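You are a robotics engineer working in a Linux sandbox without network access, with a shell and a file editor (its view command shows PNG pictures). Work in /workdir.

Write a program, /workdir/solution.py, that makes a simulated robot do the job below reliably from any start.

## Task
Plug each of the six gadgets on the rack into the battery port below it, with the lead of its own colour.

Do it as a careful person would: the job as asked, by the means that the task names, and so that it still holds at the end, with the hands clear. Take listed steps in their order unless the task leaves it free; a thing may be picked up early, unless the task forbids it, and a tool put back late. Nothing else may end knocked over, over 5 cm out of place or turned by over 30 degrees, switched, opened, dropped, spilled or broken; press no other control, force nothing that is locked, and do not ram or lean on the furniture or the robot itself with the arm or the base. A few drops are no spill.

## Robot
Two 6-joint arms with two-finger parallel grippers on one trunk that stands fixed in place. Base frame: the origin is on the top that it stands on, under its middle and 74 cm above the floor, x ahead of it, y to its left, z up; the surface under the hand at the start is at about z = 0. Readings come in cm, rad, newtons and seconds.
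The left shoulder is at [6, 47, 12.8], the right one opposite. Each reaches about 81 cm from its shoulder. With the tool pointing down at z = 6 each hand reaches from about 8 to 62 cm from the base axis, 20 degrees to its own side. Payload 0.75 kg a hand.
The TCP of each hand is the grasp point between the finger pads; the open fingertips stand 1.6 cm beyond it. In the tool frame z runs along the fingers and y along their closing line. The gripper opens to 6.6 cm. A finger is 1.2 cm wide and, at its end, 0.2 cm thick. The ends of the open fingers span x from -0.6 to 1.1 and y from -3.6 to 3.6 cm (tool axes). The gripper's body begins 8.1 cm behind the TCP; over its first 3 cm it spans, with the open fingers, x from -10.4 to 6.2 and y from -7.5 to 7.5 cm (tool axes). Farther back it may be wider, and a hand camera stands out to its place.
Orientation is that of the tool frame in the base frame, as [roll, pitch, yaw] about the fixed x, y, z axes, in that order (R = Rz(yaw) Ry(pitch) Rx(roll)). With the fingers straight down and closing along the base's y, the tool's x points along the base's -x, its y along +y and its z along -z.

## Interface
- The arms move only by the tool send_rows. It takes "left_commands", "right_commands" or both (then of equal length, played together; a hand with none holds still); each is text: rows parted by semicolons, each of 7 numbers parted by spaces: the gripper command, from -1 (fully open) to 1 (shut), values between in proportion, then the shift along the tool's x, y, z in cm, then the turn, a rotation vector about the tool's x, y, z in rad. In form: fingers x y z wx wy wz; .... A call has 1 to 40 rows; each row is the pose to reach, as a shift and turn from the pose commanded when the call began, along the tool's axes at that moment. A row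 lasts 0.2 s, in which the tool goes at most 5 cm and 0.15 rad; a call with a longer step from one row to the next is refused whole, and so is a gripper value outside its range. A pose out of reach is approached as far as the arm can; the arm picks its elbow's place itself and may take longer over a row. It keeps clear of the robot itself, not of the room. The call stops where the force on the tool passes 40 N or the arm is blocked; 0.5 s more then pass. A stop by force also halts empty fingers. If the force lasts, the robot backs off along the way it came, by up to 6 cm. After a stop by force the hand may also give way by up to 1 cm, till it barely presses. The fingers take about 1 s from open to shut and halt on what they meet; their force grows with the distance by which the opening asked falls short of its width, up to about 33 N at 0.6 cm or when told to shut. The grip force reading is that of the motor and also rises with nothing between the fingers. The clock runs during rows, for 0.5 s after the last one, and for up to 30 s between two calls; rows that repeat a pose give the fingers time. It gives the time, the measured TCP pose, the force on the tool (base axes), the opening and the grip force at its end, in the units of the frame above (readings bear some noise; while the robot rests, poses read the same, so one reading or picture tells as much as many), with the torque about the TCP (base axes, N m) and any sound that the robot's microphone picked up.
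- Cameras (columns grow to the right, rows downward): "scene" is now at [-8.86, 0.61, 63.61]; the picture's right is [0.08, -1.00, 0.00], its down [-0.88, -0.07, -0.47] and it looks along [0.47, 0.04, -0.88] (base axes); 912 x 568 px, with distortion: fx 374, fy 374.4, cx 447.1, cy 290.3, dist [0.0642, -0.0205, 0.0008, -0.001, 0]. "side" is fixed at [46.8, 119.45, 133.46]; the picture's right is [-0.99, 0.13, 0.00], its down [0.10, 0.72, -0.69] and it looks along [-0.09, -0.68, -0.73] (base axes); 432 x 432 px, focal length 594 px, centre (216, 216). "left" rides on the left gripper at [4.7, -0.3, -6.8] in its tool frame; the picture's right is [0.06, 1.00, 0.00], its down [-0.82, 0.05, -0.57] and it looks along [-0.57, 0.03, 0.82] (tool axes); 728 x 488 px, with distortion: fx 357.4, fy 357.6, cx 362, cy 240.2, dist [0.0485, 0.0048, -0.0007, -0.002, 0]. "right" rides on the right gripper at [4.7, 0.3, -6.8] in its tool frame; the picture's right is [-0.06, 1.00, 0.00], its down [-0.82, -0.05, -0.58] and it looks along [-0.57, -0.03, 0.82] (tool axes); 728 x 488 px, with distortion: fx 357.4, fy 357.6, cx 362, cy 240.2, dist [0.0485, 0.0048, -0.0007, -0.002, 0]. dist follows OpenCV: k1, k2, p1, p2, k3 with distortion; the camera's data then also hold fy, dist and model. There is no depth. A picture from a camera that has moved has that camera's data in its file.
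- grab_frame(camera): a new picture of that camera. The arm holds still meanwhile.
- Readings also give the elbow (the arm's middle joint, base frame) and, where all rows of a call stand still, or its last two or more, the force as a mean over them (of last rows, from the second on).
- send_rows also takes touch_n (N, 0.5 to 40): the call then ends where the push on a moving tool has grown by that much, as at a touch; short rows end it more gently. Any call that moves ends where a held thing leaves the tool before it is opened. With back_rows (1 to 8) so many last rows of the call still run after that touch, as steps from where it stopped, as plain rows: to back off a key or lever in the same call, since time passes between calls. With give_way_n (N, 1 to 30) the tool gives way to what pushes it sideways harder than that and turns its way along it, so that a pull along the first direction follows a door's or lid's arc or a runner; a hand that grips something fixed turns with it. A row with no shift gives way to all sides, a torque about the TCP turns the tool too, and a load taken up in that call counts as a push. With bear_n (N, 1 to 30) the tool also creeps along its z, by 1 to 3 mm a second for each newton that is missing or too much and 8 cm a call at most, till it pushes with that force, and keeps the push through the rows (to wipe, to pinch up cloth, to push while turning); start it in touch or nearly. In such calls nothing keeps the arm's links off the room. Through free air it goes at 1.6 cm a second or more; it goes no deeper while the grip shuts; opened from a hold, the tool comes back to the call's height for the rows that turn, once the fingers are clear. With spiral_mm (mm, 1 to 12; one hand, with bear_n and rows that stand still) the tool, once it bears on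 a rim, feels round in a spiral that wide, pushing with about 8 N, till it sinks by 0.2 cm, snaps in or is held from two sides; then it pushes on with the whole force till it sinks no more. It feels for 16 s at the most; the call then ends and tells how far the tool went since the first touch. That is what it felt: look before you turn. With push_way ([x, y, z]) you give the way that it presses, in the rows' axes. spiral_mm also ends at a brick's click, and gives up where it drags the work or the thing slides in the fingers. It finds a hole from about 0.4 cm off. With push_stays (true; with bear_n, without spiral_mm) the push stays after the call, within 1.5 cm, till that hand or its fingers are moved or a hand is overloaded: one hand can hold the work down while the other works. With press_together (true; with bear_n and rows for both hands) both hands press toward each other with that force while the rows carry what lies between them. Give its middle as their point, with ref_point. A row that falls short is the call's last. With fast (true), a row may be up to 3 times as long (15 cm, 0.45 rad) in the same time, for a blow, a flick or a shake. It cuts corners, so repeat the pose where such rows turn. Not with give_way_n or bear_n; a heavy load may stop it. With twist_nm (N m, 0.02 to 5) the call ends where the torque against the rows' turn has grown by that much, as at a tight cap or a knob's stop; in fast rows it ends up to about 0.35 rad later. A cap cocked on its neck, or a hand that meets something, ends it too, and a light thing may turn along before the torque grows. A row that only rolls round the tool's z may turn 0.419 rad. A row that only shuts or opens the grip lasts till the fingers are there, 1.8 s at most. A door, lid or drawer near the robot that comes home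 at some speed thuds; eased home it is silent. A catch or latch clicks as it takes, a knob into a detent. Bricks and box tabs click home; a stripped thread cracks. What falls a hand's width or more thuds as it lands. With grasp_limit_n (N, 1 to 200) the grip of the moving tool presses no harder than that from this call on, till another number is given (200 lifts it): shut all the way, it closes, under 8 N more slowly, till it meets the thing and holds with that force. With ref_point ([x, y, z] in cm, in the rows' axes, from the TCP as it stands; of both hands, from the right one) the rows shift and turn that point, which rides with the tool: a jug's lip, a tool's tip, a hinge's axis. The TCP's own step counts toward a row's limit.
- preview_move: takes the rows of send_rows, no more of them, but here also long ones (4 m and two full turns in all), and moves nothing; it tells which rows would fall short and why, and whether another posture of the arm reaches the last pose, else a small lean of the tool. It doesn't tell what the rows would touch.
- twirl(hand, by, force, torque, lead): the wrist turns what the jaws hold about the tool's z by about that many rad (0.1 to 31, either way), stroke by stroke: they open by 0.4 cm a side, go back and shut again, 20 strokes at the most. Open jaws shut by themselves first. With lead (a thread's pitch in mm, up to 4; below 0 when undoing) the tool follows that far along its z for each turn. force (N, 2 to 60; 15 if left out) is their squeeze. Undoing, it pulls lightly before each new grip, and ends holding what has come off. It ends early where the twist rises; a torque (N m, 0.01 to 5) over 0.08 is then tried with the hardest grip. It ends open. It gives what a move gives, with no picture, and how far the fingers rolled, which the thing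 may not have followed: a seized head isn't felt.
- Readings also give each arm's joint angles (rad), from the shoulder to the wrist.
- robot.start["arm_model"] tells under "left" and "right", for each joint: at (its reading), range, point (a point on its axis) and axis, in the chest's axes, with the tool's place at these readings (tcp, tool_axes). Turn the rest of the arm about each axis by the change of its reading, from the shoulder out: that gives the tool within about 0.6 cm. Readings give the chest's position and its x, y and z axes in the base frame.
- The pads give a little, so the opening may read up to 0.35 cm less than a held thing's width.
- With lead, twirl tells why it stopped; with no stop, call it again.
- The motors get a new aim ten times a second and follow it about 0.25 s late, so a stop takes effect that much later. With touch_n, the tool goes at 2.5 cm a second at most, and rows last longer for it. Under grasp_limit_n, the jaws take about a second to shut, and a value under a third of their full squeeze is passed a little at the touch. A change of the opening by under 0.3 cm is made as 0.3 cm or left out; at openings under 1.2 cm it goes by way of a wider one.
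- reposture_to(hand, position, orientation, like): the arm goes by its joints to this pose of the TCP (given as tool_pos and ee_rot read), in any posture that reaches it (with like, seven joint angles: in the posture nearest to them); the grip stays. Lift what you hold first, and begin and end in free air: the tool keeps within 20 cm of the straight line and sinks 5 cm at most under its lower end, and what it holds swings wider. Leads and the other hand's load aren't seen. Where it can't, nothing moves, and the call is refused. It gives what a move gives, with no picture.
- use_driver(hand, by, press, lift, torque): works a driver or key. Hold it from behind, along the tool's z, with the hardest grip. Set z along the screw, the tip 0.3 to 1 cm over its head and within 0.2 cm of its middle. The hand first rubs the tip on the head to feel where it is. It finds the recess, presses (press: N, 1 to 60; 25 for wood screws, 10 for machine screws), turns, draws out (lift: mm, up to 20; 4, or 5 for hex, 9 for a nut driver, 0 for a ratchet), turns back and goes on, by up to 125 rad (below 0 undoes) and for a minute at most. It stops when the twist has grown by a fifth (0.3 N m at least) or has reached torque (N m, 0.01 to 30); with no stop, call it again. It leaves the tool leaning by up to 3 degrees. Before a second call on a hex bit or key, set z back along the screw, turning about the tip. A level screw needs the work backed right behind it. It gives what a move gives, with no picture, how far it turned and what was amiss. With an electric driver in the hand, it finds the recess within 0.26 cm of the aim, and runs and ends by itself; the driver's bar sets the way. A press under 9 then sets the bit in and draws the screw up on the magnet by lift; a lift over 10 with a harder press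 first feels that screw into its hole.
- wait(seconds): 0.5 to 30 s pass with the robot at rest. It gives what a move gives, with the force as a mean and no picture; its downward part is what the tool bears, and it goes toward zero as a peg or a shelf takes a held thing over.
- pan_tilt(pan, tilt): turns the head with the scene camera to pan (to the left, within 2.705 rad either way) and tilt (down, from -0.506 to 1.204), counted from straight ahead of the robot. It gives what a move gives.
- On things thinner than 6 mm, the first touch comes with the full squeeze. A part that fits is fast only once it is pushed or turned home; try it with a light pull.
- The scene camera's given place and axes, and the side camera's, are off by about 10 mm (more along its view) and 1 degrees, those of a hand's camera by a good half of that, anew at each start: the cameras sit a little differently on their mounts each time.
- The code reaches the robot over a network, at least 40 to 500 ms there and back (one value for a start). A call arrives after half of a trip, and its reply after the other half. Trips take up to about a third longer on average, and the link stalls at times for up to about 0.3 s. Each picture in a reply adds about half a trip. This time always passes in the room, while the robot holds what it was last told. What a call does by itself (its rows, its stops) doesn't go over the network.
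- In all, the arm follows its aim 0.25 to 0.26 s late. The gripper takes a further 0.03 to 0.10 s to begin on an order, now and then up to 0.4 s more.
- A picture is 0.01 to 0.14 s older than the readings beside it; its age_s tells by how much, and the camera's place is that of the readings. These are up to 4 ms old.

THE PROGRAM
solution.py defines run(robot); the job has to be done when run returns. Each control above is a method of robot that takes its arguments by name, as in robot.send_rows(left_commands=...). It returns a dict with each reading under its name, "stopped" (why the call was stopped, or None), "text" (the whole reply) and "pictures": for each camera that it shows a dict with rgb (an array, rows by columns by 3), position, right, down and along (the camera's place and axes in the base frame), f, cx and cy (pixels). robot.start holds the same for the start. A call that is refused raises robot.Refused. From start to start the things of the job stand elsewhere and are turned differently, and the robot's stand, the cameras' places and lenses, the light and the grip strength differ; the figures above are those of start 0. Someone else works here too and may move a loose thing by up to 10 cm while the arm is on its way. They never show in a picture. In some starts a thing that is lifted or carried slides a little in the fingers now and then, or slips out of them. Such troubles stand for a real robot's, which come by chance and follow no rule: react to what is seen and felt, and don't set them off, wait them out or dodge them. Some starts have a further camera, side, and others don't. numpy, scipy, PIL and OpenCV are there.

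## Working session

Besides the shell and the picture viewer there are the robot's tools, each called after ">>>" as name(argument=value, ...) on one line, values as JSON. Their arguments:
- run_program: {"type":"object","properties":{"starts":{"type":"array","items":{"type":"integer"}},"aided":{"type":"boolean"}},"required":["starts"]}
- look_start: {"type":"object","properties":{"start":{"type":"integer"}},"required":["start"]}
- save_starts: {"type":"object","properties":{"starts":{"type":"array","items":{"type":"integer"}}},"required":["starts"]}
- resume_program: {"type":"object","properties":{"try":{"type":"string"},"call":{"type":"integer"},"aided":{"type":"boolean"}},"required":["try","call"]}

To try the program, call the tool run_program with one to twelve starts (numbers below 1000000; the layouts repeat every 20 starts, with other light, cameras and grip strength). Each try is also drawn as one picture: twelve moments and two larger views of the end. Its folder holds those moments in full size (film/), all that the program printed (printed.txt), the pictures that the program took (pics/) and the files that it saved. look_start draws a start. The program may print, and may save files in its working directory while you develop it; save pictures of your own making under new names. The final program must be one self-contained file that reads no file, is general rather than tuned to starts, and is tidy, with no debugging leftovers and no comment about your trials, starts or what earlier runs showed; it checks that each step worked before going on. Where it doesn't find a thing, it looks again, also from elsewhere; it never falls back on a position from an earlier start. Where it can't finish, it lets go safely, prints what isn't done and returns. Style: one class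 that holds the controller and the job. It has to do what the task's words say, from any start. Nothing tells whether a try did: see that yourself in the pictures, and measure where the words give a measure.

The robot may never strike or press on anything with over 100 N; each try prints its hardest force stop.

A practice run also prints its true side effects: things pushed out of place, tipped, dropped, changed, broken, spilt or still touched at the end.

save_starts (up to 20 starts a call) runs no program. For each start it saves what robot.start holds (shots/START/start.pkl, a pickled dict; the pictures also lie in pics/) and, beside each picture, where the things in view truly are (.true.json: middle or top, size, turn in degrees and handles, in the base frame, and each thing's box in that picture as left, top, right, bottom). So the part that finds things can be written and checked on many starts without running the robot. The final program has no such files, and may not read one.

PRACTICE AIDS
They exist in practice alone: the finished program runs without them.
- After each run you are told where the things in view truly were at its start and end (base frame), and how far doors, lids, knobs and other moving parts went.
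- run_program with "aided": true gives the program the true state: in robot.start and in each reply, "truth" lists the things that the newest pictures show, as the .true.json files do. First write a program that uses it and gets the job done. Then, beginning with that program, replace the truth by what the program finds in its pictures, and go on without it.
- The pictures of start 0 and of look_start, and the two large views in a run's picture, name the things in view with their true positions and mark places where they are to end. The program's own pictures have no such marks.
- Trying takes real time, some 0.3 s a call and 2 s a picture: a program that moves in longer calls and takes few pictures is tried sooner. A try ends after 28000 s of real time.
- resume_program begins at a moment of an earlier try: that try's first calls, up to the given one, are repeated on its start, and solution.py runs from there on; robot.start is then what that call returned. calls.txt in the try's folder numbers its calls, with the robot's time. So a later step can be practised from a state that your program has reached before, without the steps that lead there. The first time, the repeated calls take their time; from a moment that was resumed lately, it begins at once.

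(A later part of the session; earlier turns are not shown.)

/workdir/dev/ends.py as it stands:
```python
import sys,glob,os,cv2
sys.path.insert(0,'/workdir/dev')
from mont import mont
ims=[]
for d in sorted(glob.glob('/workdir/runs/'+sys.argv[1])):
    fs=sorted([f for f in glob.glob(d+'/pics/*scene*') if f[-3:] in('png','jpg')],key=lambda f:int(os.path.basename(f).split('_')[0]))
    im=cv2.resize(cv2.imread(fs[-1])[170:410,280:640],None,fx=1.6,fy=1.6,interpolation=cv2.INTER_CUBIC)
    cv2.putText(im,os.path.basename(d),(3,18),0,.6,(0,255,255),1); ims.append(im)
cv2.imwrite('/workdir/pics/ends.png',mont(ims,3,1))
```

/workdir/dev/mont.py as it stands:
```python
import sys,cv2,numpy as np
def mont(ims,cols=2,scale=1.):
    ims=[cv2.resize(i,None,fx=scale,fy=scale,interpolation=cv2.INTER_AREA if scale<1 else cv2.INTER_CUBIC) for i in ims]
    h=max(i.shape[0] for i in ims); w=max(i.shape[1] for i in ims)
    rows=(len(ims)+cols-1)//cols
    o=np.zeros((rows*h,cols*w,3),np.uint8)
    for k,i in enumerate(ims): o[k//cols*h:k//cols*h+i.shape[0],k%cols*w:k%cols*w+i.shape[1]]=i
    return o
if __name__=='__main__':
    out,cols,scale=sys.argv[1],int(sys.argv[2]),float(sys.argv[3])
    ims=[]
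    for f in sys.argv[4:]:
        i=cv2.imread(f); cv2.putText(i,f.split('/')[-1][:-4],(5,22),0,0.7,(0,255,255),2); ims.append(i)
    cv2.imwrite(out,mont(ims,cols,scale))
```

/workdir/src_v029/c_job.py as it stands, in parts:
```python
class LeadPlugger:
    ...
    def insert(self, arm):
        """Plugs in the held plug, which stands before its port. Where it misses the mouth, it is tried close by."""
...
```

View /workdir/pics/ends.png

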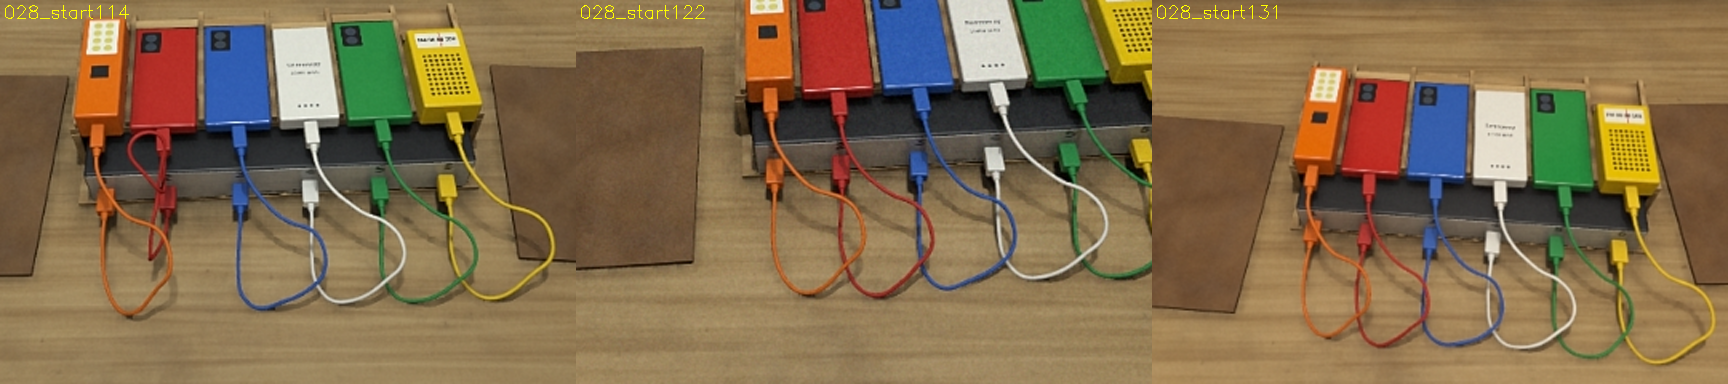

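>>> run_program(starts=[152,153,154,155,156,157,158,159,160,161,162,163])

```text
start 152: the program ran to its end; ended at 895 s after 454 calls; force stops 0; side effects: none; picture: runs/029_start152/film.png
truly, at the start (base frame, cm): orange lead middle [34.1, 28.5, 0.9]; orange wide plug middle [47.8, 28.5, 1.2], turned -95.0 degrees; orange round plug middle [40.0, 26.3, 1.2], turned -95.0 degrees; red lead middle [32.1, -35.9, 0.9]; red wide plug middle [45.9, -35.9, 1.2], turned -95.0 degrees; red narrow plug middle [37.9, -38.1, 1.2], turned -94.0 degrees; blue lead middle [35.1, 40.7, 0.9]; blue wide plug middle [48.9, 40.6, 1.2], turned -95.0 degrees; blue narrow plug middle [40.9, 38.5, 1.2], turned -95.0 degrees; white lead middle [31.6, -41.9, 0.9]; white wide plug middle [45.4, -42.0, 1.2], turned -95.0 degrees; white narrow plug middle [37.5, -44.2, 1.2], turned -95.0 degrees; green lead middle [34.6, 34.7, 0.9]; green wide plug middle [48.4, 34.5, 1.2], turned -95.0 degrees; green narrow plug middle [40.4, 32.4, 1.2], turned -95.0 degrees; yellow lead middle [32.6, -29.8, 0.9]
truly, at the end (base frame, cm): orange lead middle [26.8, 12.5, 4.3]; orange wide plug middle [33.2, 15.8, 3.0], turned -89.0 degrees; orange round plug middle [37.0, 15.8, 8.8], turned -87.0 degrees; red lead middle [26.9, 6.4, 3.7]; red wide plug middle [33.4, 9.4, 3.0], turned -90.0 degrees; red narrow plug middle [37.1, 9.5, 7.9], turned -87.0 degrees; blue lead middle [27.4, -1.6, 3.7]; blue wide plug middle [33.7, 1.8, 3.0], turned -90.0 degrees; blue narrow plug middle [37.4, 1.8, 7.9], turned -86.0 degrees; white lead middle [27.6, -8.8, 4.0]; white wide plug middle [34.0, -5.5, 3.0], turned -90.0 degrees; white narrow plug middle [37.7, -5.6, 8.1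], turned -85.0 degrees; green lead middle [27.8, -15.8, 3.6]; green wide plug middle [34.2, -12.7, 3.0], turned -92.0 degrees; green narrow plug middle [37.9, -12.9, 7.9], turned -85.0 degrees; yellow lead middle [28.1, -23.3, 4.2]
All six gadgets are plugged in.

start 153: the program ran to its end; ended at 972 s after 476 calls; force stops 0; side effects: none; picture: runs/029_start153/film.png
truly, at the start (base frame, cm): orange lead middle [35.1, 21.4, 0.9]; orange wide plug middle [48.3, 25.4, 1.2], turned -78.0 degrees; orange round plug middle [41.5, 21.0, 1.2], turned -78.0 degrees; red lead middle [34.0, -42.4, 0.9]; red wide plug middle [47.7, -40.8, 1.2], turned -88.0 degrees; red narrow plug middle [40.1, -43.9, 1.2], turned -88.0 degrees; blue lead middle [32.5, 33.3, 0.9]; blue wide plug middle [45.7, 37.3, 1.2], turned -78.0 degrees; blue narrow plug middle [38.7, 32.9, 1.2], turned -78.0 degrees; white lead middle [34.3, -48.4, 0.9]; white wide plug middle [47.9, -46.9, 1.2], turned -88.0 degrees; white narrow plug middle [40.3, -50.0, 1.2], turned -88.0 degrees; green lead middle [33.8, 27.4, 0.9]; green wide plug middle [47.0, 31.3, 1.2], turned -78.0 degrees; green narrow plug middle [40.0, 27.0, 1.2], turned -78.0 degrees; yellow lead middle [33.8, -36.3, 0.9]
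truly, at the end (base frame, cm): orange lead middle [28.1, 6.8, 4.3]; orange wide plug middle [34.5, 10.0, 3.0], turned -89.0 degrees; orange round plug middle [38.4, 10.1, 8.8], turned -88.0 degrees; red lead middle [28.2, 0.5, 3.7]; red wide plug middle [34.7, 3.6, 3.0], turned -90.0 degrees; red narrow plug middle [38.4, 3.6, 7.9], turned -87.0 degrees; blue lead middle [28.5, -7.2, 3.6]; blue wide plug middle [34.9, -4.0, 3.0], turned -90.0 degrees; blue narrow plug middle [38.6, -4.1, 7.9], turned -85.0 degrees; white lead middle [28.7, -14.6, 4.0]; white wide plug middle [35.1, -11.3, 3.0], turned -90.0 degrees; white narrow plug middle [38.8, -11.5, 8.1], turned -85.0 degrees; green lead middle [28.8, -21.5, 3.5]; green wide plug middle [35.3, -18.5, 3.0], turned -92.0 degrees; green narrow plug middle [39.0, -18.8, 7.9], turned -85.0 degrees; yellow lead middle [29.0, -29.0, 4.1]
All six gadgets are plugged in.

start 154: the program ran to its end; ended at 912 s after 472 calls; force stops 0; side effects: none; picture: runs/029_start154/film.png
truly, at the start (base frame, cm): orange lead middle [34.3, 27.4, 0.9]; orange wide plug middle [48.0, 28.6, 1.2], turned -90.0 degrees; orange round plug middle [40.5, 25.7, 1.2], turned -89.0 degrees; red lead middle [35.5, -35.9, 0.9]; red wide plug middle [49.2, -35.7, 1.2], turned -94.0 degrees; red narrow plug middle [41.3, -38.0, 1.2], turned -94.0 degrees; blue lead middle [34.2, 39.6, 0.9]; blue wide plug middle [47.9, 40.8, 1.2], turned -90.0 degrees; blue narrow plug middle [40.2, 37.9, 1.2], turned -89.0 degrees; white lead middle [35.1, -41.9, 0.9]; white wide plug middle [48.8, -41.8, 1.2], turned -94.0 degrees; white narrow plug middle [40.9, -44.1, 1.2], turned -94.0 degrees; green lead middle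 [34.2, 33.6, 0.9]; green wide plug middle [48.0, 34.7, 1.2], turned -90.0 degrees; green narrow plug middle [40.3, 31.8, 1.2], turned -89.0 degrees; yellow lead middle [35.9, -29.8, 0.9]
truly, at the end (base frame, cm): orange lead middle [25.4, 13.3, 4.3]; orange wide plug middle [31.8, 16.6, 3.0], turned -89.0 degrees; orange round plug middle [35.7, 16.6, 8.8], turned -87.0 degrees; red lead middle [25.5, 7.3, 3.6]; red wide plug middle [32.1, 10.2, 3.0], turned -91.0 degrees; red narrow plug middle [35.8, 10.3, 7.9], turned -86.0 degrees; blue lead middle [26.0, -0.7, 3.7]; blue wide plug middle [32.5, 2.6, 3.0], turned -88.0 degrees; blue narrow plug middle [36.2, 2.5, 7.9], turned -84.0 degrees; white lead middle [26.4, -7.9, 4.0]; white wide plug middle [32.8, -4.7, 3.0], turned -90.0 degrees; white narrow plug middle [36.5, -4.7, 8.1], turned -85.0 degrees; green lead middle [26.6, -15.1, 3.7]; green wide plug middle [33.1, -12.0, 3.0], turned -89.0 degrees; green narrow plug middle [36.8, -12.1, 7.9], turned -84.0 degrees; yellow lead middle [27.1, -22.5, 4.1]
All six gadgets are plugged in.

start 155: the program ran to its end; ended at 952 s after 466 calls; force stops 0; side effects: none; picture: runs/029_start155/film.png
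truly, at the start (base frame, cm): orange lead middle [26.9, 18.5, 0.9]; orange wide plug middle [40.6, 19.4, 1.2], turned -91.0 degrees; orange round plug middle [33.0, 16.7, 1.2], turned -91.0 degrees; red lead middle [26.0, -47.1, 0.9]; red wide plug middle [39.7, -46.5, 1.2], turned -92.0 degrees; red narrow plug middle [31.9, -49.0, 1.2], turned -92.0 degrees; blue lead middle [27.0, 30.7, 0.9]; blue wide plug middle [40.8, 31.6, 1.2], turned -91.0 degrees; blue narrow plug middle [33.0, 28.9, 1.2], turned -91.0 degrees; white lead middle [25.7, -53.1, 0.9]; white wide plug middle [39.5, -52.6, 1.2], turned -92.0 degrees; white narrow plug middle [31.7, -55.1, 1.2], turned -92.0 degrees; green lead middle [27.0, 24.7, 0.9]; green wide plug middle [40.7, 25.5, 1.2], turned -91.0 degrees; green narrow plug middle [32.9, 22.8, 1.2], turned -91.0 degrees; yellow lead middle [26.2, -41.0, 0.9]
truly, at the end (base frame, cm): orange lead middle [23.3, 5.4, 4.2]; orange wide plug middle [30.0, 7.8, 3.0], turned -97.0 degrees; orange round plug middle [33.9, 7.3, 8.8], turned -95.0 degrees; red lead middle [22.4, -0.7, 3.8]; red wide plug middle [29.4, 1.4, 3.0], turned -97.0 degrees; red narrow plug middle [33.1, 0.9, 7.9], turned -95.0 degrees; blue lead middle [21.6, -8.0, 3.6]; blue wide plug middle [28.6, -6.2, 3.0], turned -97.0 degrees; blue narrow plug middle [32.3, -6.7, 7.9], turned -94.0 degrees; white lead middle [21.0, -15.7, 4.0]; white wide plug middle [27.8, -13.4, 3.0], turned -98.0 degrees; white narrow plug middle [31.5, -14.0, 8.1], turned -93.0 degrees; green lead middle [20.6, -22.9, 3.0]; green wide plug middle [27.0, -20.6, 3.0], turned -100.0 degrees; green narrow plug middle [30.7, -21.3, 7.9], turned -93.0 degrees; yellow lead middle [19.6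, -30.4, 4.2]
All six gadgets are plugged in.

start 156: the program ran to its end; ended at 844 s after 456 calls; force stops 0; side effects: none; picture: runs/029_start156/film.png
truly, at the start (base frame, cm): orange lead middle [35.8, 28.0, 0.9]; orange wide plug middle [49.3, 30.8, 1.2], turned -83.0 degrees; orange round plug middle [42.1, 27.1, 1.2], turned -83.0 degrees; red lead middle [34.5, -36.8, 0.9]; red wide plug middle [48.2, -35.3, 1.2], turned -89.0 degrees; red narrow plug middle [40.6, -38.3, 1.2], turned -88.0 degrees; blue lead middle [34.2, 40.1, 0.9]; blue wide plug middle [47.7, 42.9, 1.2], turned -83.0 degrees; blue narrow plug middle [40.4, 39.1, 1.2], turned -83.0 degrees; white lead middle [34.7, -42.8, 0.9]; white wide plug middle [48.4, -41.4, 1.2], turned -89.0 degrees; white narrow plug middle [40.7, -44.4, 1.2], turned -88.0 degrees; green lead middle [35.0, 34.1, 0.9]; green wide plug middle [48.5, 36.9, 1.2], turned -83.0 degrees; green narrow plug middle [41.2, 33.1, 1.2], turned -83.0 degrees; yellow lead middle [34.4, -30.7, 0.9]
truly, at the end (base frame, cm): orange lead middle [27.9, 13.5, 4.5]; orange wide plug middle [34.4, 16.7, 3.0], turned -90.0 degrees; orange round plug middle [38.3, 16.7, 8.9], turned -88.0 degrees; red lead middle [27.9, 7.4, 3.6]; red wide plug middle [34.5, 10.3, 3.0], turned -92.0 degrees; red narrow plug middle [38.2, 10.2, 7.9], turned -86.0 degrees; blue lead middle [28.2, -0.4, 3.7]; blue wide plug middle [34.6, 2.7, 3.0], turned -91.0 degrees; blue narrow plug middle [38.4, 2.6, 7.9], turned -86.0 degrees; white lead middle [28.4, -7.8, 4.1]; white wide plug middle [34.9, -4.6, 3.0], turned -91.0 degrees; white narrow plug middle [38.6, -4.8, 8.1], turned -86.0 degrees; green lead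 middle [28.7, -15.1, 3.5]; green wide plug middle [35.1, -11.9, 3.0], turned -90.0 degrees; green narrow plug middle [38.8, -12.1, 7.9], turned -86.0 degrees; yellow lead middle [28.9, -22.5, 4.1]
All six gadgets are plugged in.

start 157: the program ran to its end; ended at 845 s after 465 calls; force stops 0; side effects: none; picture: runs/029_start157/film.png
truly, at the start (base frame, cm): orange lead middle [33.6, 23.1, 0.9]; orange wide plug middle [47.4, 23.0, 1.2], turned -95.0 degrees; orange round plug middle [39.6, 20.8, 1.2], turned -95.0 degrees; red lead middle [34.0, -41.0, 0.9]; red wide plug middle [47.7, -39.6, 1.2], turned -89.0 degrees; red narrow plug middle [40.0, -42.6, 1.2], turned -89.0 degrees; blue lead middle [34.7, 35.3, 0.9]; blue wide plug middle [48.4, 35.1, 1.2], turned -95.0 degrees; blue narrow plug middle [40.5, 33.0, 1.2], turned -95.0 degrees; white lead middle [34.1, -47.1, 0.9]; white wide plug middle [47.8, -45.7, 1.2], turned -89.0 degrees; white narrow plug middle [40.1, -48.7, 1.2], turned -89.0 degrees; green lead middle [34.2, 29.2, 0.9]; green wide plug middle [47.9, 29.1, 1.2], turned -95.0 degrees; green narrow plug middle [40.0, 26.9, 1.2], turned -95.0 degrees; yellow lead middle [33.8, -35.0, 0.9]
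truly, at the end (base frame, cm): orange lead middle [27.4, 7.7, 4.3]; orange wide plug middle [33.8, 10.9, 3.0], turned -88.0 degrees; orange round plug middle [37.6, 11.1, 8.8], turned -88.0 degrees; red lead middle [27.7, 1.3, 3.7]; red wide plug middle [34.2, 4.5, 3.0], turned -88.0 degrees; red narrow plug middle [37.9, 4.6, 7.9], turned -84.0 degrees; blue lead middle [28.2, -6.4, 3.7]; blue wide plug middle [34.6, -3.2, 3.0], turned -88.0 degrees; blue narrow plug middle [38.3, -3.1, 7.9], turned -85.0 degrees; white lead middle [28.6, -13.7, 4.0]; white wide plug middle [35.0, -10.4, 3.0], turned -89.0 degrees; white narrow plug middle [38.7, -10.5, 8.1], turned -84.0 degrees; green lead middle [29.1, -21.1, 3.6]; green wide plug middle [35.4, -17.7, 3.0], turned -88.0 degrees; green narrow plug middle [39.1, -17.8, 7.9], turned -84.0 degrees; yellow lead middle [29.5, -28.4, 4.2]
All six gadgets are plugged in.

start 158: the program ran to its end; ended at 826 s after 449 calls; force stops 0; side effects: none; picture: runs/029_start158/film.png
truly, at the start (base frame, cm): orange lead middle [34.2, 27.8, 0.9]; orange wide plug middle [48.0, 28.0, 1.2], turned -94.0 degrees; orange round plug middle [40.2, 25.7, 1.2], turned -94.0 degrees; red lead middle [32.4, -36.5, 0.9]; red wide plug middle [46.0, -34.5, 1.2], turned -86.0 degrees; red narrow plug middle [38.5, -37.8, 1.2], turned -86.0 degrees; blue lead middle [34.9, 40.0, 0.9]; blue wide plug middle [48.7, 40.2, 1.2], turned -94.0 degrees; blue narrow plug middle [40.8, 37.9, 1.2], turned -94.0 degrees; white lead middle [32.8, -42.5, 0.9]; white wide plug middle [46.4, -40.5, 1.2], turned -86.0 degrees; white narrow plug middle [38.9, -43.9, 1.2], turned -86.0 degrees; green lead middle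 [34.6, 34.0, 0.9]; green wide plug middle [48.3, 34.1, 1.2], turned -94.0 degrees; green narrow plug middle [40.5, 31.8, 1.2], turned -94.0 degrees; yellow lead middle [32.0, -30.4, 0.9]
truly, at the end (base frame, cm): orange lead middle [28.0, 12.7, 4.2]; orange wide plug middle [34.4, 15.7, 3.0], turned -91.0 degrees; orange round plug middle [38.4, 15.7, 8.8], turned -89.0 degrees; red lead middle [27.8, 6.6, 3.6]; red wide plug middle [34.5, 9.4, 3.0], turned -94.0 degrees; red narrow plug middle [38.3, 9.2, 7.9], turned -87.0 degrees; blue lead middle [28.1, -1.2, 3.7]; blue wide plug middle [34.5, 1.7, 3.0], turned -92.0 degrees; blue narrow plug middle [38.3, 1.6, 7.9], turned -88.0 degrees; white lead middle [28.2, -9.0, 3.9]; white wide plug middle [34.7, -5.7, 3.0], turned -90.0 degrees; white narrow plug middle [38.3, -5.9, 8.1], turned -84.0 degrees; green lead middle [28.2, -15.7, 3.6]; green wide plug middle [34.7, -12.8, 3.0], turned -94.0 degrees; green narrow plug middle [38.4, -13.1, 7.9], turned -87.0 degrees; yellow lead middle [28.3, -23.3, 4.1]
All six gadgets are plugged in.

start 159: the program ran to its end; ended at 814 s after 449 calls; force stops 0; side effects: none; picture: runs/029_start159/film.png
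truly, at the start (base frame, cm): orange lead middle [34.6, 23.7, 0.9]; orange wide plug middle [48.4, 24.9, 1.2], turned -89.0 degrees; orange round plug middle [40.8, 22.0, 1.2], turned -89.0 degrees; red lead middle [35.5, -41.4, 0.9]; red wide plug middle [49.3, -40.6, 1.2], turned -91.0 degrees; red narrow plug middle [41.5, -43.3, 1.2], turned -91.0 degrees; blue lead middle [34.5, 35.9, 0.9]; blue wide plug middle [48.2, 37.1, 1.2], turned -89.0 degrees; blue narrow plug middle [40.5, 34.2, 1.2], turned -89.0 degrees; white lead middle [35.4, -47.5, 0.9]; white wide plug middle [49.1, -46.7, 1.2], turned -91.0 degrees; white narrow plug middle [41.4, -49.4, 1.2], turned -91.0 degrees; green lead middle [34.6, 29.8, 0.9]; green wide plug middle [48.3, 31.0, 1.2], turned -89.0 degrees; green narrow plug middle [40.6, 28.1, 1.2], turned -89.0 degrees; yellow lead middle [35.7, -35.3, 0.9]
truly, at the end (base frame, cm): orange lead middle [23.8, 8.6, 4.2]; orange wide plug middle [30.2, 11.8, 3.0], turned -89.0 degrees; orange round plug middle [34.1, 12.0, 8.8], turned -87.0 degrees; red lead middle [24.0, 2.3, 3.7]; red wide plug middle [30.6, 5.4, 3.0], turned -89.0 degrees; red narrow plug middle [34.2, 5.6, 7.9], turned -85.0 degrees; blue lead middle [24.5, -5.4, 3.6]; blue wide plug middle [31.0, -2.1, 3.0], turned -89.0 degrees; blue narrow plug middle [34.6, -2.2, 7.9], turned -82.0 degrees; white lead middle [25.0, -13.1, 3.9]; white wide plug middle [31.3, -9.5, 3.0], turned -88.0 degrees; white narrow plug middle [35.0, -9.6, 8.1], turned -80.0 degrees; green lead middle [25.2, -19.8, 3.5]; green wide plug middle [31.6, -16.7, 3.0], turned -91.0 degrees; green narrow plug middle [35.4, -16.8, 7.9], turned -82.0 degrees; yellow lead middle [25.7, -27.4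, 4.2]
All six gadgets are plugged in.

start 160: the program ran to its end; ended at 986 s after 524 calls; force stops 0; side effects: none; picture: runs/029_start160/film.png
truly, at the start (base frame, cm): orange lead middle [32.2, 26.7, 0.9]; orange wide plug middle [45.9, 27.8, 1.2], turned -90.0 degrees; orange round plug middle [38.4, 25.0, 1.2], turned -90.0 degrees; red lead middle [34.2, -36.7, 0.9]; red wide plug middle [47.9, -35.6, 1.2], turned -90.0 degrees; red narrow plug middle [40.2, -38.4, 1.2], turned -90.0 degrees; blue lead middle [32.2, 38.9, 0.9]; blue wide plug middle [46.0, 40.0, 1.2], turned -90.0 degrees; blue narrow plug middle [38.2, 37.2, 1.2], turned -90.0 degrees; white lead middle [34.2, -42.7, 0.9]; white wide plug middle [47.9, -41.7, 1.2], turned -90.0 degrees; white narrow plug middle [40.2, -44.5, 1.2], turned -90.0 degrees; green lead middle [32.2, 32.9, 0.9]; green wide plug middle [46.0, 33.9, 1.2], turned -90.0 degrees; green narrow plug middle [38.2, 31.1, 1.2], turned -90.0 degrees; yellow lead middle [34.2, -30.6, 0.9]
truly, at the end (base frame, cm): orange lead middle [27.9, 15.3, 4.3]; orange wide plug middle [34.5, 18.0, 3.0], turned -93.0 degrees; orange round plug middle [38.4, 17.8, 8.9], turned -92.0 degrees; red lead middle [27.5, 9.0, 3.7]; red wide plug middle [34.3, 11.6, 3.0], turned -93.0 degrees; red narrow plug middle [38.0, 11.4, 7.9], turned -89.0 degrees; blue lead middle [27.4, 1.3, 3.6]; blue wide plug middle [34.1, 4.0, 3.0], turned -95.0 degrees; blue narrow plug middle [37.8, 3.7, 7.9], turned -87.0 degrees; white lead middle [27.2, -6.0, 4.0]; white wide plug middle [33.9, -3.3, 3.0], turned -93.0 degrees; white narrow plug middle [37.5, -3.6, 8.1], turned -89.0 degrees; green lead middle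 [26.9, -13.1, 3.8]; green wide plug middle [33.5, -10.5, 3.0], turned -97.0 degrees; green narrow plug middle [37.3, -10.8, 7.9], turned -89.0 degrees; yellow lead middle [26.7, -20.6, 4.1]
green narrow plug: it or the rack gives way
All six gadgets are plugged in.

start 161: the program ran to its end; ended at 889 s after 485 calls; force stops 0; side effects: none; picture: runs/029_start161/film.png
truly, at the start (base frame, cm): orange lead middle [25.0, 34.4, 0.9]; orange wide plug middle [38.7, 33.4, 1.2], turned -99.0 degrees; orange round plug middle [30.8, 31.8, 1.2], turned -99.0 degrees; red lead middle [25.8, -32.0, 0.9]; red wide plug middle [39.5, -30.3, 1.2], turned -87.0 degrees; red narrow plug middle [31.9, -33.4, 1.2], turned -87.0 degrees; blue lead middle [26.8, 46.5, 0.9]; blue wide plug middle [40.6, 45.5, 1.2], turned -99.0 degrees; blue narrow plug middle [32.5, 43.9, 1.2], turned -99.0 degrees; white lead middle [26.1, -38.0, 0.9]; white wide plug middle [39.8, -36.4, 1.2], turned -87.0 degrees; white narrow plug middle [32.2, -39.5, 1.2], turned -87.0 degrees; green lead middle [25.9, 40.5, 0.9]; green wide plug middle [39.6, 39.4, 1.2], turned -99.0 degrees; green narrow plug middle [31.6, 37.8, 1.2], turned -99.0 degrees; yellow lead middle [25.5, -25.9, 0.9]
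truly, at the end (base frame, cm): orange lead middle [23.4, 18.2, 4.2]; orange wide plug middle [29.9, 21.2, 3.0], turned -91.0 degrees; orange round plug middle [33.8, 21.2, 8.8], turned -90.0 degrees; red lead middle [23.3, 12.0, 3.7]; red wide plug middle [30.0, 14.8, 3.0], turned -92.0 degrees; red narrow plug middle [33.7, 14.8, 7.9], turned -88.0 degrees; blue lead middle [23.4, 4.3, 3.8]; blue wide plug middle [30.0, 7.2, 3.0], turned -92.0 degrees; blue narrow plug middle [33.7, 7.1, 7.9], turned -86.0 degrees; white lead middle [23.7, -3.7, 3.8]; white wide plug middle [30.0, -0.1, 3.0], turned -92.0 degrees; white narrow plug middle [33.7, -0.5, 8.0], turned -80.0 degrees; green lead middle [23.5, -10.3, 3.8]; green wide plug middle [30.1, -7.4, 3.0], turned -92.0 degrees; green narrow plug middle [33.8, -7.6, 7.9], turned -88.0 degrees; yellow lead middle [23.4, -17.6, 4.1]
All six gadgets are plugged in.

start 162: the program ran to its end; ended at 1035 s after 460 calls; force stops 0; side effects: none; picture: runs/029_start162/film.png
truly, at the start (base frame, cm): orange lead middle [33.8, 17.7, 0.9]; orange wide plug middle [47.4, 19.7, 1.2], turned -86.0 degrees; orange round plug middle [40.1, 16.4, 1.2], turned -86.0 degrees; red lead middle [31.2, -46.0, 0.9]; red wide plug middle [45.0, -45.8, 1.2], turned -94.0 degrees; red narrow plug middle [37.1, -48.1, 1.2], turned -94.0 degrees; blue lead middle [33.0, 29.9, 0.9]; blue wide plug middle [46.6, 31.8, 1.2], turned -86.0 degrees; blue narrow plug middle [39.1, 28.5, 1.2], turned -86.0 degrees; white lead middle [30.8, -52.0, 0.9]; white wide plug middle [44.6, -51.9, 1.2], turned -94.0 degrees; white narrow plug middle [36.7, -54.2, 1.2], turned -94.0 degrees; green lead middle [33.4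, 23.8, 0.9]; green wide plug middle [47.0, 25.8, 1.2], turned -86.0 degrees; green narrow plug middle [39.5, 22.5, 1.2], turned -86.0 degrees; yellow lead middle [31.7, -39.9, 0.9]
truly, at the end (base frame, cm): orange lead middle [26.3, 2.7, 4.2]; orange wide plug middle [32.7, 6.0, 3.0], turned -87.0 degrees; orange round plug middle [36.6, 6.1, 8.8], turned -86.0 degrees; red lead middle [26.6, -3.7, 3.7]; red wide plug middle [33.0, -0.4, 3.0], turned -88.0 degrees; red narrow plug middle [36.8, -0.3, 7.9], turned -84.0 degrees; blue lead middle [27.2, -11.2, 3.6]; blue wide plug middle [33.7, -8.0, 3.0], turned -87.0 degrees; blue narrow plug middle [37.3, -7.9, 7.9], turned -84.0 degrees; white lead middle [27.8, -18.8, 4.0]; white wide plug middle [34.1, -15.3, 3.0], turned -87.0 degrees; white narrow plug middle [37.8, -15.3, 8.1], turned -83.0 degrees; green lead middle [28.3, -26.0, 3.6]; green wide plug middle [34.6, -22.6, 3.0], turned -88.0 degrees; green narrow plug middle [38.3, -22.6, 7.9], turned -82.0 degrees; yellow lead middle [28.8, -33.2, 4.2]
All six gadgets are plugged in.

start 163: the program ran to its end; ended at 958 s after 464 calls; force stops 0; side effects: none; picture: runs/029_start163/film.png
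truly, at the start (base frame, cm): orange lead middle [26.5, 30.6, 0.9]; orange wide plug middle [40.2, 32.4, 1.2], turned -87.0 degrees; orange round plug middle [32.8, 29.2, 1.2], turned -87.0 degrees; red lead middle [28.0, -32.1, 0.9]; red wide plug middle [41.8, -32.0, 1.2], turned -94.0 degrees; red narrow plug middle [33.9, -34.3, 1.2], turned -94.0 degrees; blue lead middle [25.9, 42.9, 0.9]; blue wide plug middle [39.6, 44.6, 1.2], turned -87.0 degrees; blue narrow plug middle [32.0, 41.4, 1.2], turned -87.0 degrees; white lead middle [27.6, -38.1, 0.9]; white wide plug middle [41.4, -38.1, 1.2], turned -94.0 degrees; white narrow plug middle [33.5, -40.3, 1.2], turned -94.0 degrees; green lead middle [26.2, 36.8, 0.9]; green wide plug middle [39.9, 38.5, 1.2], turned -87.0 degrees; green narrow plug middle [32.3, 35.3, 1.2], turned -87.0 degrees; yellow lead middle [28.5, -26.0, 0.9]
truly, at the end (base frame, cm): orange lead middle [21.7, 17.5, 4.3]; orange wide plug middle [28.2, 20.5, 3.0], turned -90.0 degrees; orange round plug middle [32.1, 20.5, 8.8], turned -89.0 degrees; red lead middle [21.6, 11.4, 3.7]; red wide plug middle [28.2, 14.2, 3.0], turned -94.0 degrees; red narrow plug middle [32.0, 14.1, 7.9], turned -87.0 degrees; blue lead middle [21.8, 3.6, 3.9]; blue wide plug middle [28.4, 6.6, 3.0], turned -90.0 degrees; blue narrow plug middle [32.1, 6.6, 7.9], turned -87.0 degrees; white lead middle [21.9, -3.7, 4.1]; white wide plug middle [28.4, -0.7, 3.0], turned -94.0 degrees; white narrow plug middle [32.1, -0.9, 8.1], turned -86.0 degrees; green lead middle [22.2, -11.0, 3.1]; green wide plug middle [28.5, -8.1, 3.0], turned -91.0 degrees; green narrow plug middle [32.2, -8.2, 7.9], turned -87.0 degrees; yellow lead middle [22.0, -18.3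, 4.1]
green narrow plug: it has slid in the fingers
All six gadgets are plugged in.
```

```bash
cd /workdir && sed -i 's/\[170:410,280:640\],None,fx=1.6,fy=1.6/[165:410,280:700],None,fx=1.45,fy=1.45/' dev/ends.py && python3 dev/ends.py '029*'; for d in runs/029*; do echo $d $(ls $d); done | head -3; grep -il "thud\|left the tool" runs/029*/calls.txt
```

```text
runs/029_start152 calls.txt film film.png pics printed.txt solution.py
runs/029_start153 calls.txt film film.png pics printed.txt solution.py
runs/029_start154 calls.txt film film.png pics printed.txt solution.py
```

View /workdir/pics/ends.png

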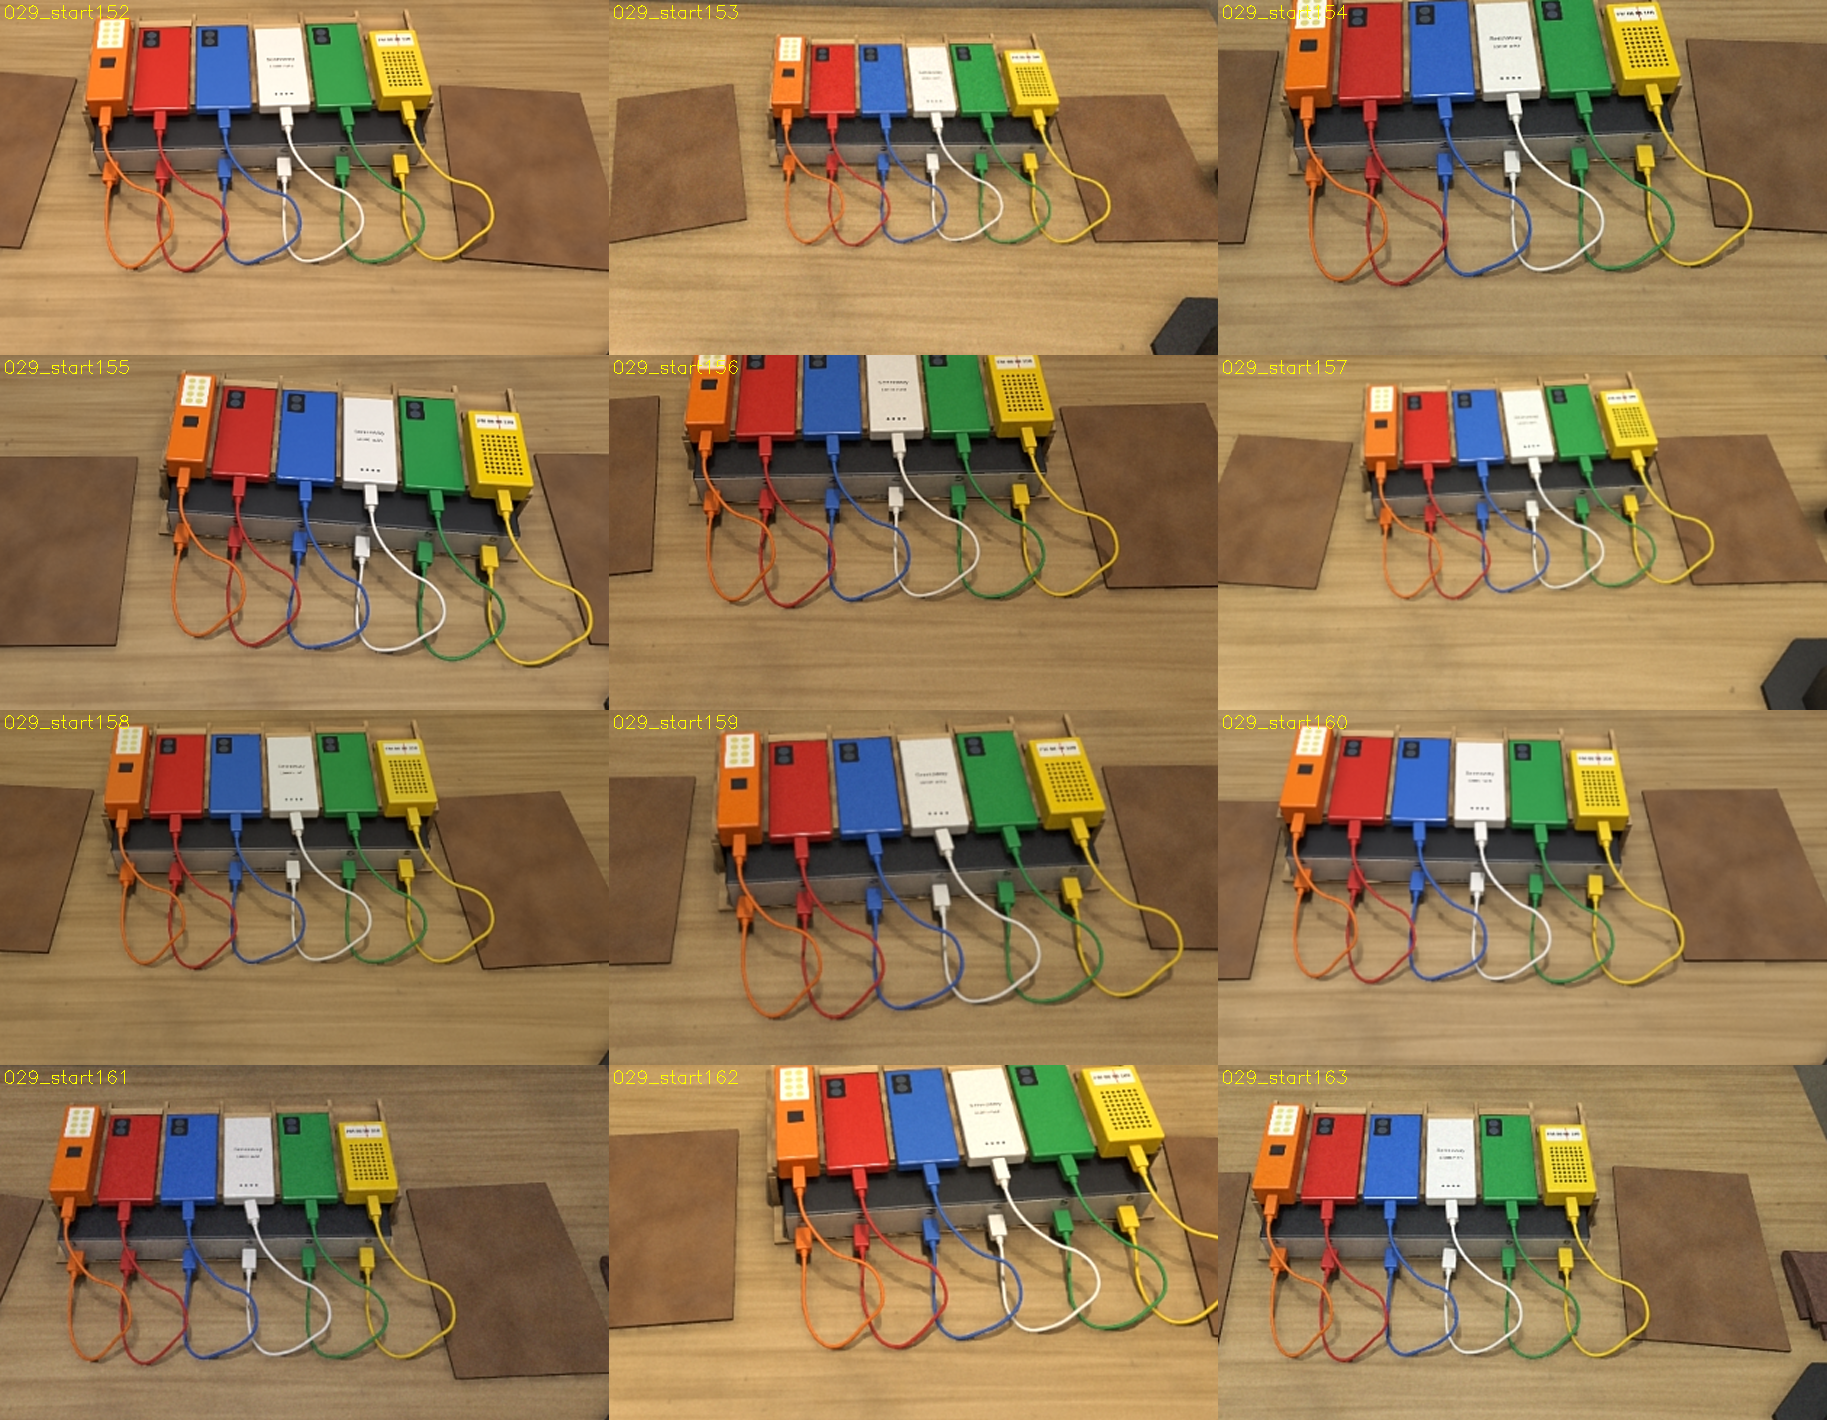

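```bash
cd /workdir && head -c 600 runs/029_start160/calls.txt; echo; cat dev/pics.py dev/rackmove.py | head -60; ls runs/029_start160/pics | grep -v json | tr '\n' ' ' | head -c 2500; echo; ls runs/029_start163/pics | grep -v json | tr '\n' ' ' | head -c 2500
```

```text
1 2.6 s send_rows
2 3.5 s reposture_to
3 6.3 s send_rows
4 7.2 s reposture_to
5 8.4 s pan_tilt
6 10.5 s wait
7 10.6 s grab_frame
8 14.1 s send_rows
9 14.2 s grab_frame
10 16.3 s send_rows
11 16.4 s grab_frame
12 18.8 s send_rows
13 18.9 s grab_frame
14 20.6 s send_rows
15 20.7 s grab_frame
16 22.8 s send_rows
17 22.9 s grab_frame
18 24.4 s send_rows
19 24.6 s grab_frame
20 26.8 s send_rows
21 26.9 s grab_frame
22 29.1 s send_rows
23 29.2 s grab_frame
24 33.3 s send_rows
25 36.6 s send_rows
26 36.7 s grab_frame
27 38.5 s send_rows
28 38.6 s grab_frame
29 41.0 s send_rows
30 41.1 s grab_frame
31
from rl import *
ims=[]
for a in sys.argv[2:]:
    r,ids=a.split(':'); R=Run(r.replace('_','_start'))
    for i in ids.split(','):
        v=R.view(int(i)); im=v.rgb[:,:,::-1].astype(np.uint8)
        im=im[::-1,::-1].copy() if R.P[int(i)]['cam']!='scene' else cv2.resize(im[170:495,215:700],(728,488),interpolation=cv2.INTER_CUBIC)
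        ims.append(label(im,f'{r} {i}',.7))
cv2.imwrite('/workdir/pics/h.png',mont(ims,3,float(sys.argv[1])))
import sys; sys.path.insert(0,'/workdir/dev')
from rl import *
for d in sorted(glob.glob('/workdir/runs/'+sys.argv[1])):
    R=Run(d); first=None; step=None; out=[]; last=np.zeros(3)
    for l in R.L:
        if l['t']=='step': prev=step; step=l['colour'][0]+l['kind'][0]; fresh=True
        if l['t']=='port': fresh=False
        if l['t']=='over':
            if first is None: first=l['rack']
            t=twist(inv(first)@l['rack'])[[0,1,5]]*(1,1,57.3)
            if np.abs(t-last).max()>.3: out.append(f'{prev if fresh else step}:{t.round(1).tolist()}'); last=t
    print(R.name,first[:2,3].round(1),round(heading(first)*57.3,1),' '.join(out))
000_left.png 000_right.png 000_scene.png 000_side.png 008_scene.png 010_left.png 013_left.png 015_left.png 017_left.png 020_left.png 022_left.png 024_left.png 027_left.png 031_right.png 033_right.png 035_right.png 038_right.png 040_right.png 042_right.png 045_right.png 047_right.png 050_scene.png 051_scene.png 052_scene.png 054_right.png 057_right.png 063_right.png 074_scene.png 076_left.png 079_left.png 084_left.png 091_scene.png 092_left.png 118_scene.png 120_right.png 122_right.png 128_right.png 134_scene.png 135_right.png 156_scene.png 158_right.png 160_right.png 165_right.png 168_scene.png 169_right.png 190_scene.png 192_left.png 194_left.png 199_left.png 208_scene.png 210_right.png 212_right.png 217_right.png 222_scene.png 223_right.png 247_scene.png 249_right.png 251_right.png 256_right.png 258_scene.png 259_right.png 288_scene.png 293_right.png 295_scene.png 297_right.png 299_right.png 304_right.png 306_scene.png 307_right.png 324_scene.png 325_right.png 344_scene.png 346_right.png 348_right.png 353_right.png 358_scene.png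 359_right.png 388_scene.png 391_right.png 393_right.png 398_right.png 400_scene.png 401_right.png 413_scene.png 415_left.png 417_left.png 422_left.png 426_scene.png 427_left.png 442_scene.png 444_left.png 446_left.png 451_left.png 453_scene.png 454_left.png 465_scene.png 466_left.png 477_scene.png 479_left.png 481_left.png 486_left.png 488_scene.png 489_left.png 501_scene.png 503_left.png 505_left.png 510_left.png 514_scene.png 515_left.png 534_scene.png 536_left.png 538_left.png 543_left.png 545_scene.png 546_left.png 566_scene.png 
000_left.png 000_right.png 000_scene.png 000_side.png 008_scene.png 010_left.png 013_left.png 015_left.png 018_left.png 020_left.png 022_left.png 025_left.png 028_left.png 032_right.png 034_right.png 037_right.png 039_right.png 041_right.png 044_right.png 046_right.png 049_right.png 051_scene.png 052_scene.png 053_scene.png 055_right.png 058_right.png 064_right.png 075_scene.png 077_left.png 080_left.png 086_left.png 092_scene.png 093_left.png 117_scene.png 119_right.png 121_right.png 127_right.png 132_scene.png 133_right.png 156_scene.png 158_right.png 160_right.png 165_right.png 168_scene.png 169_right.png 194_scene.png 196_left.png 198_left.png 203_left.png 212_scene.png 214_right.png 216_right.png 221_right.png 226_scene.png 227_right.png 247_scene.png 249_right.png 251_right.png 256_right.png 258_scene.png 259_right.png 263_scene.png 265_right.png 267_scene.png 269_right.png 271_right.png 276_right.png 278_scene.png 279_right.png 300_scene.png 302_right.png 304_right.png 309_right.png 314_scene.png 315_right.png 334_scene.png 337_left.png 339_left.png 344_left.png 346_scene.png 347_left.png 360_scene.png 362_left.png 364_left.png 369_left.png 373_scene.png 374_left.png 386_scene.png 388_left.png 390_left.png 395_left.png 397_scene.png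 398_left.png 410_scene.png 412_left.png 414_left.png 419_left.png 421_scene.png 422_left.png 434_scene.png 436_left.png 438_left.png 443_left.png 447_scene.png 448_left.png 467_scene.png 469_left.png 471_left.png 476_left.png 478_scene.png 479_left.png 503_scene.png 
```

```bash
cd /workdir && python3 - <<'EOF'
import sys,cv2,numpy as np
sys.path.insert(0,'dev')
from mont import mont
ims=[]
for s,fs in (('160',['258_scene','259_right','288_scene','293_right','295_scene','307_right']),('163',['256_right','258_scene','259_right','263_scene','267_scene','279_right'])):
    for f in fs:
        im=cv2.imread(f'runs/029_start{s}/pics/{f}.png')
        im=cv2.resize(im[150:410,290:680],(728,488),interpolation=cv2.INTER_CUBIC) if 'scene' in f else im[::-1,::-1].copy()
        cv2.putText(im,s+' '+f,(5,25),0,.8,(0,255,255),2); ims.append(im)
cv2.imwrite('pics/h.png',mont(ims,3,.75))
EOF
```

```text
(no output)
```

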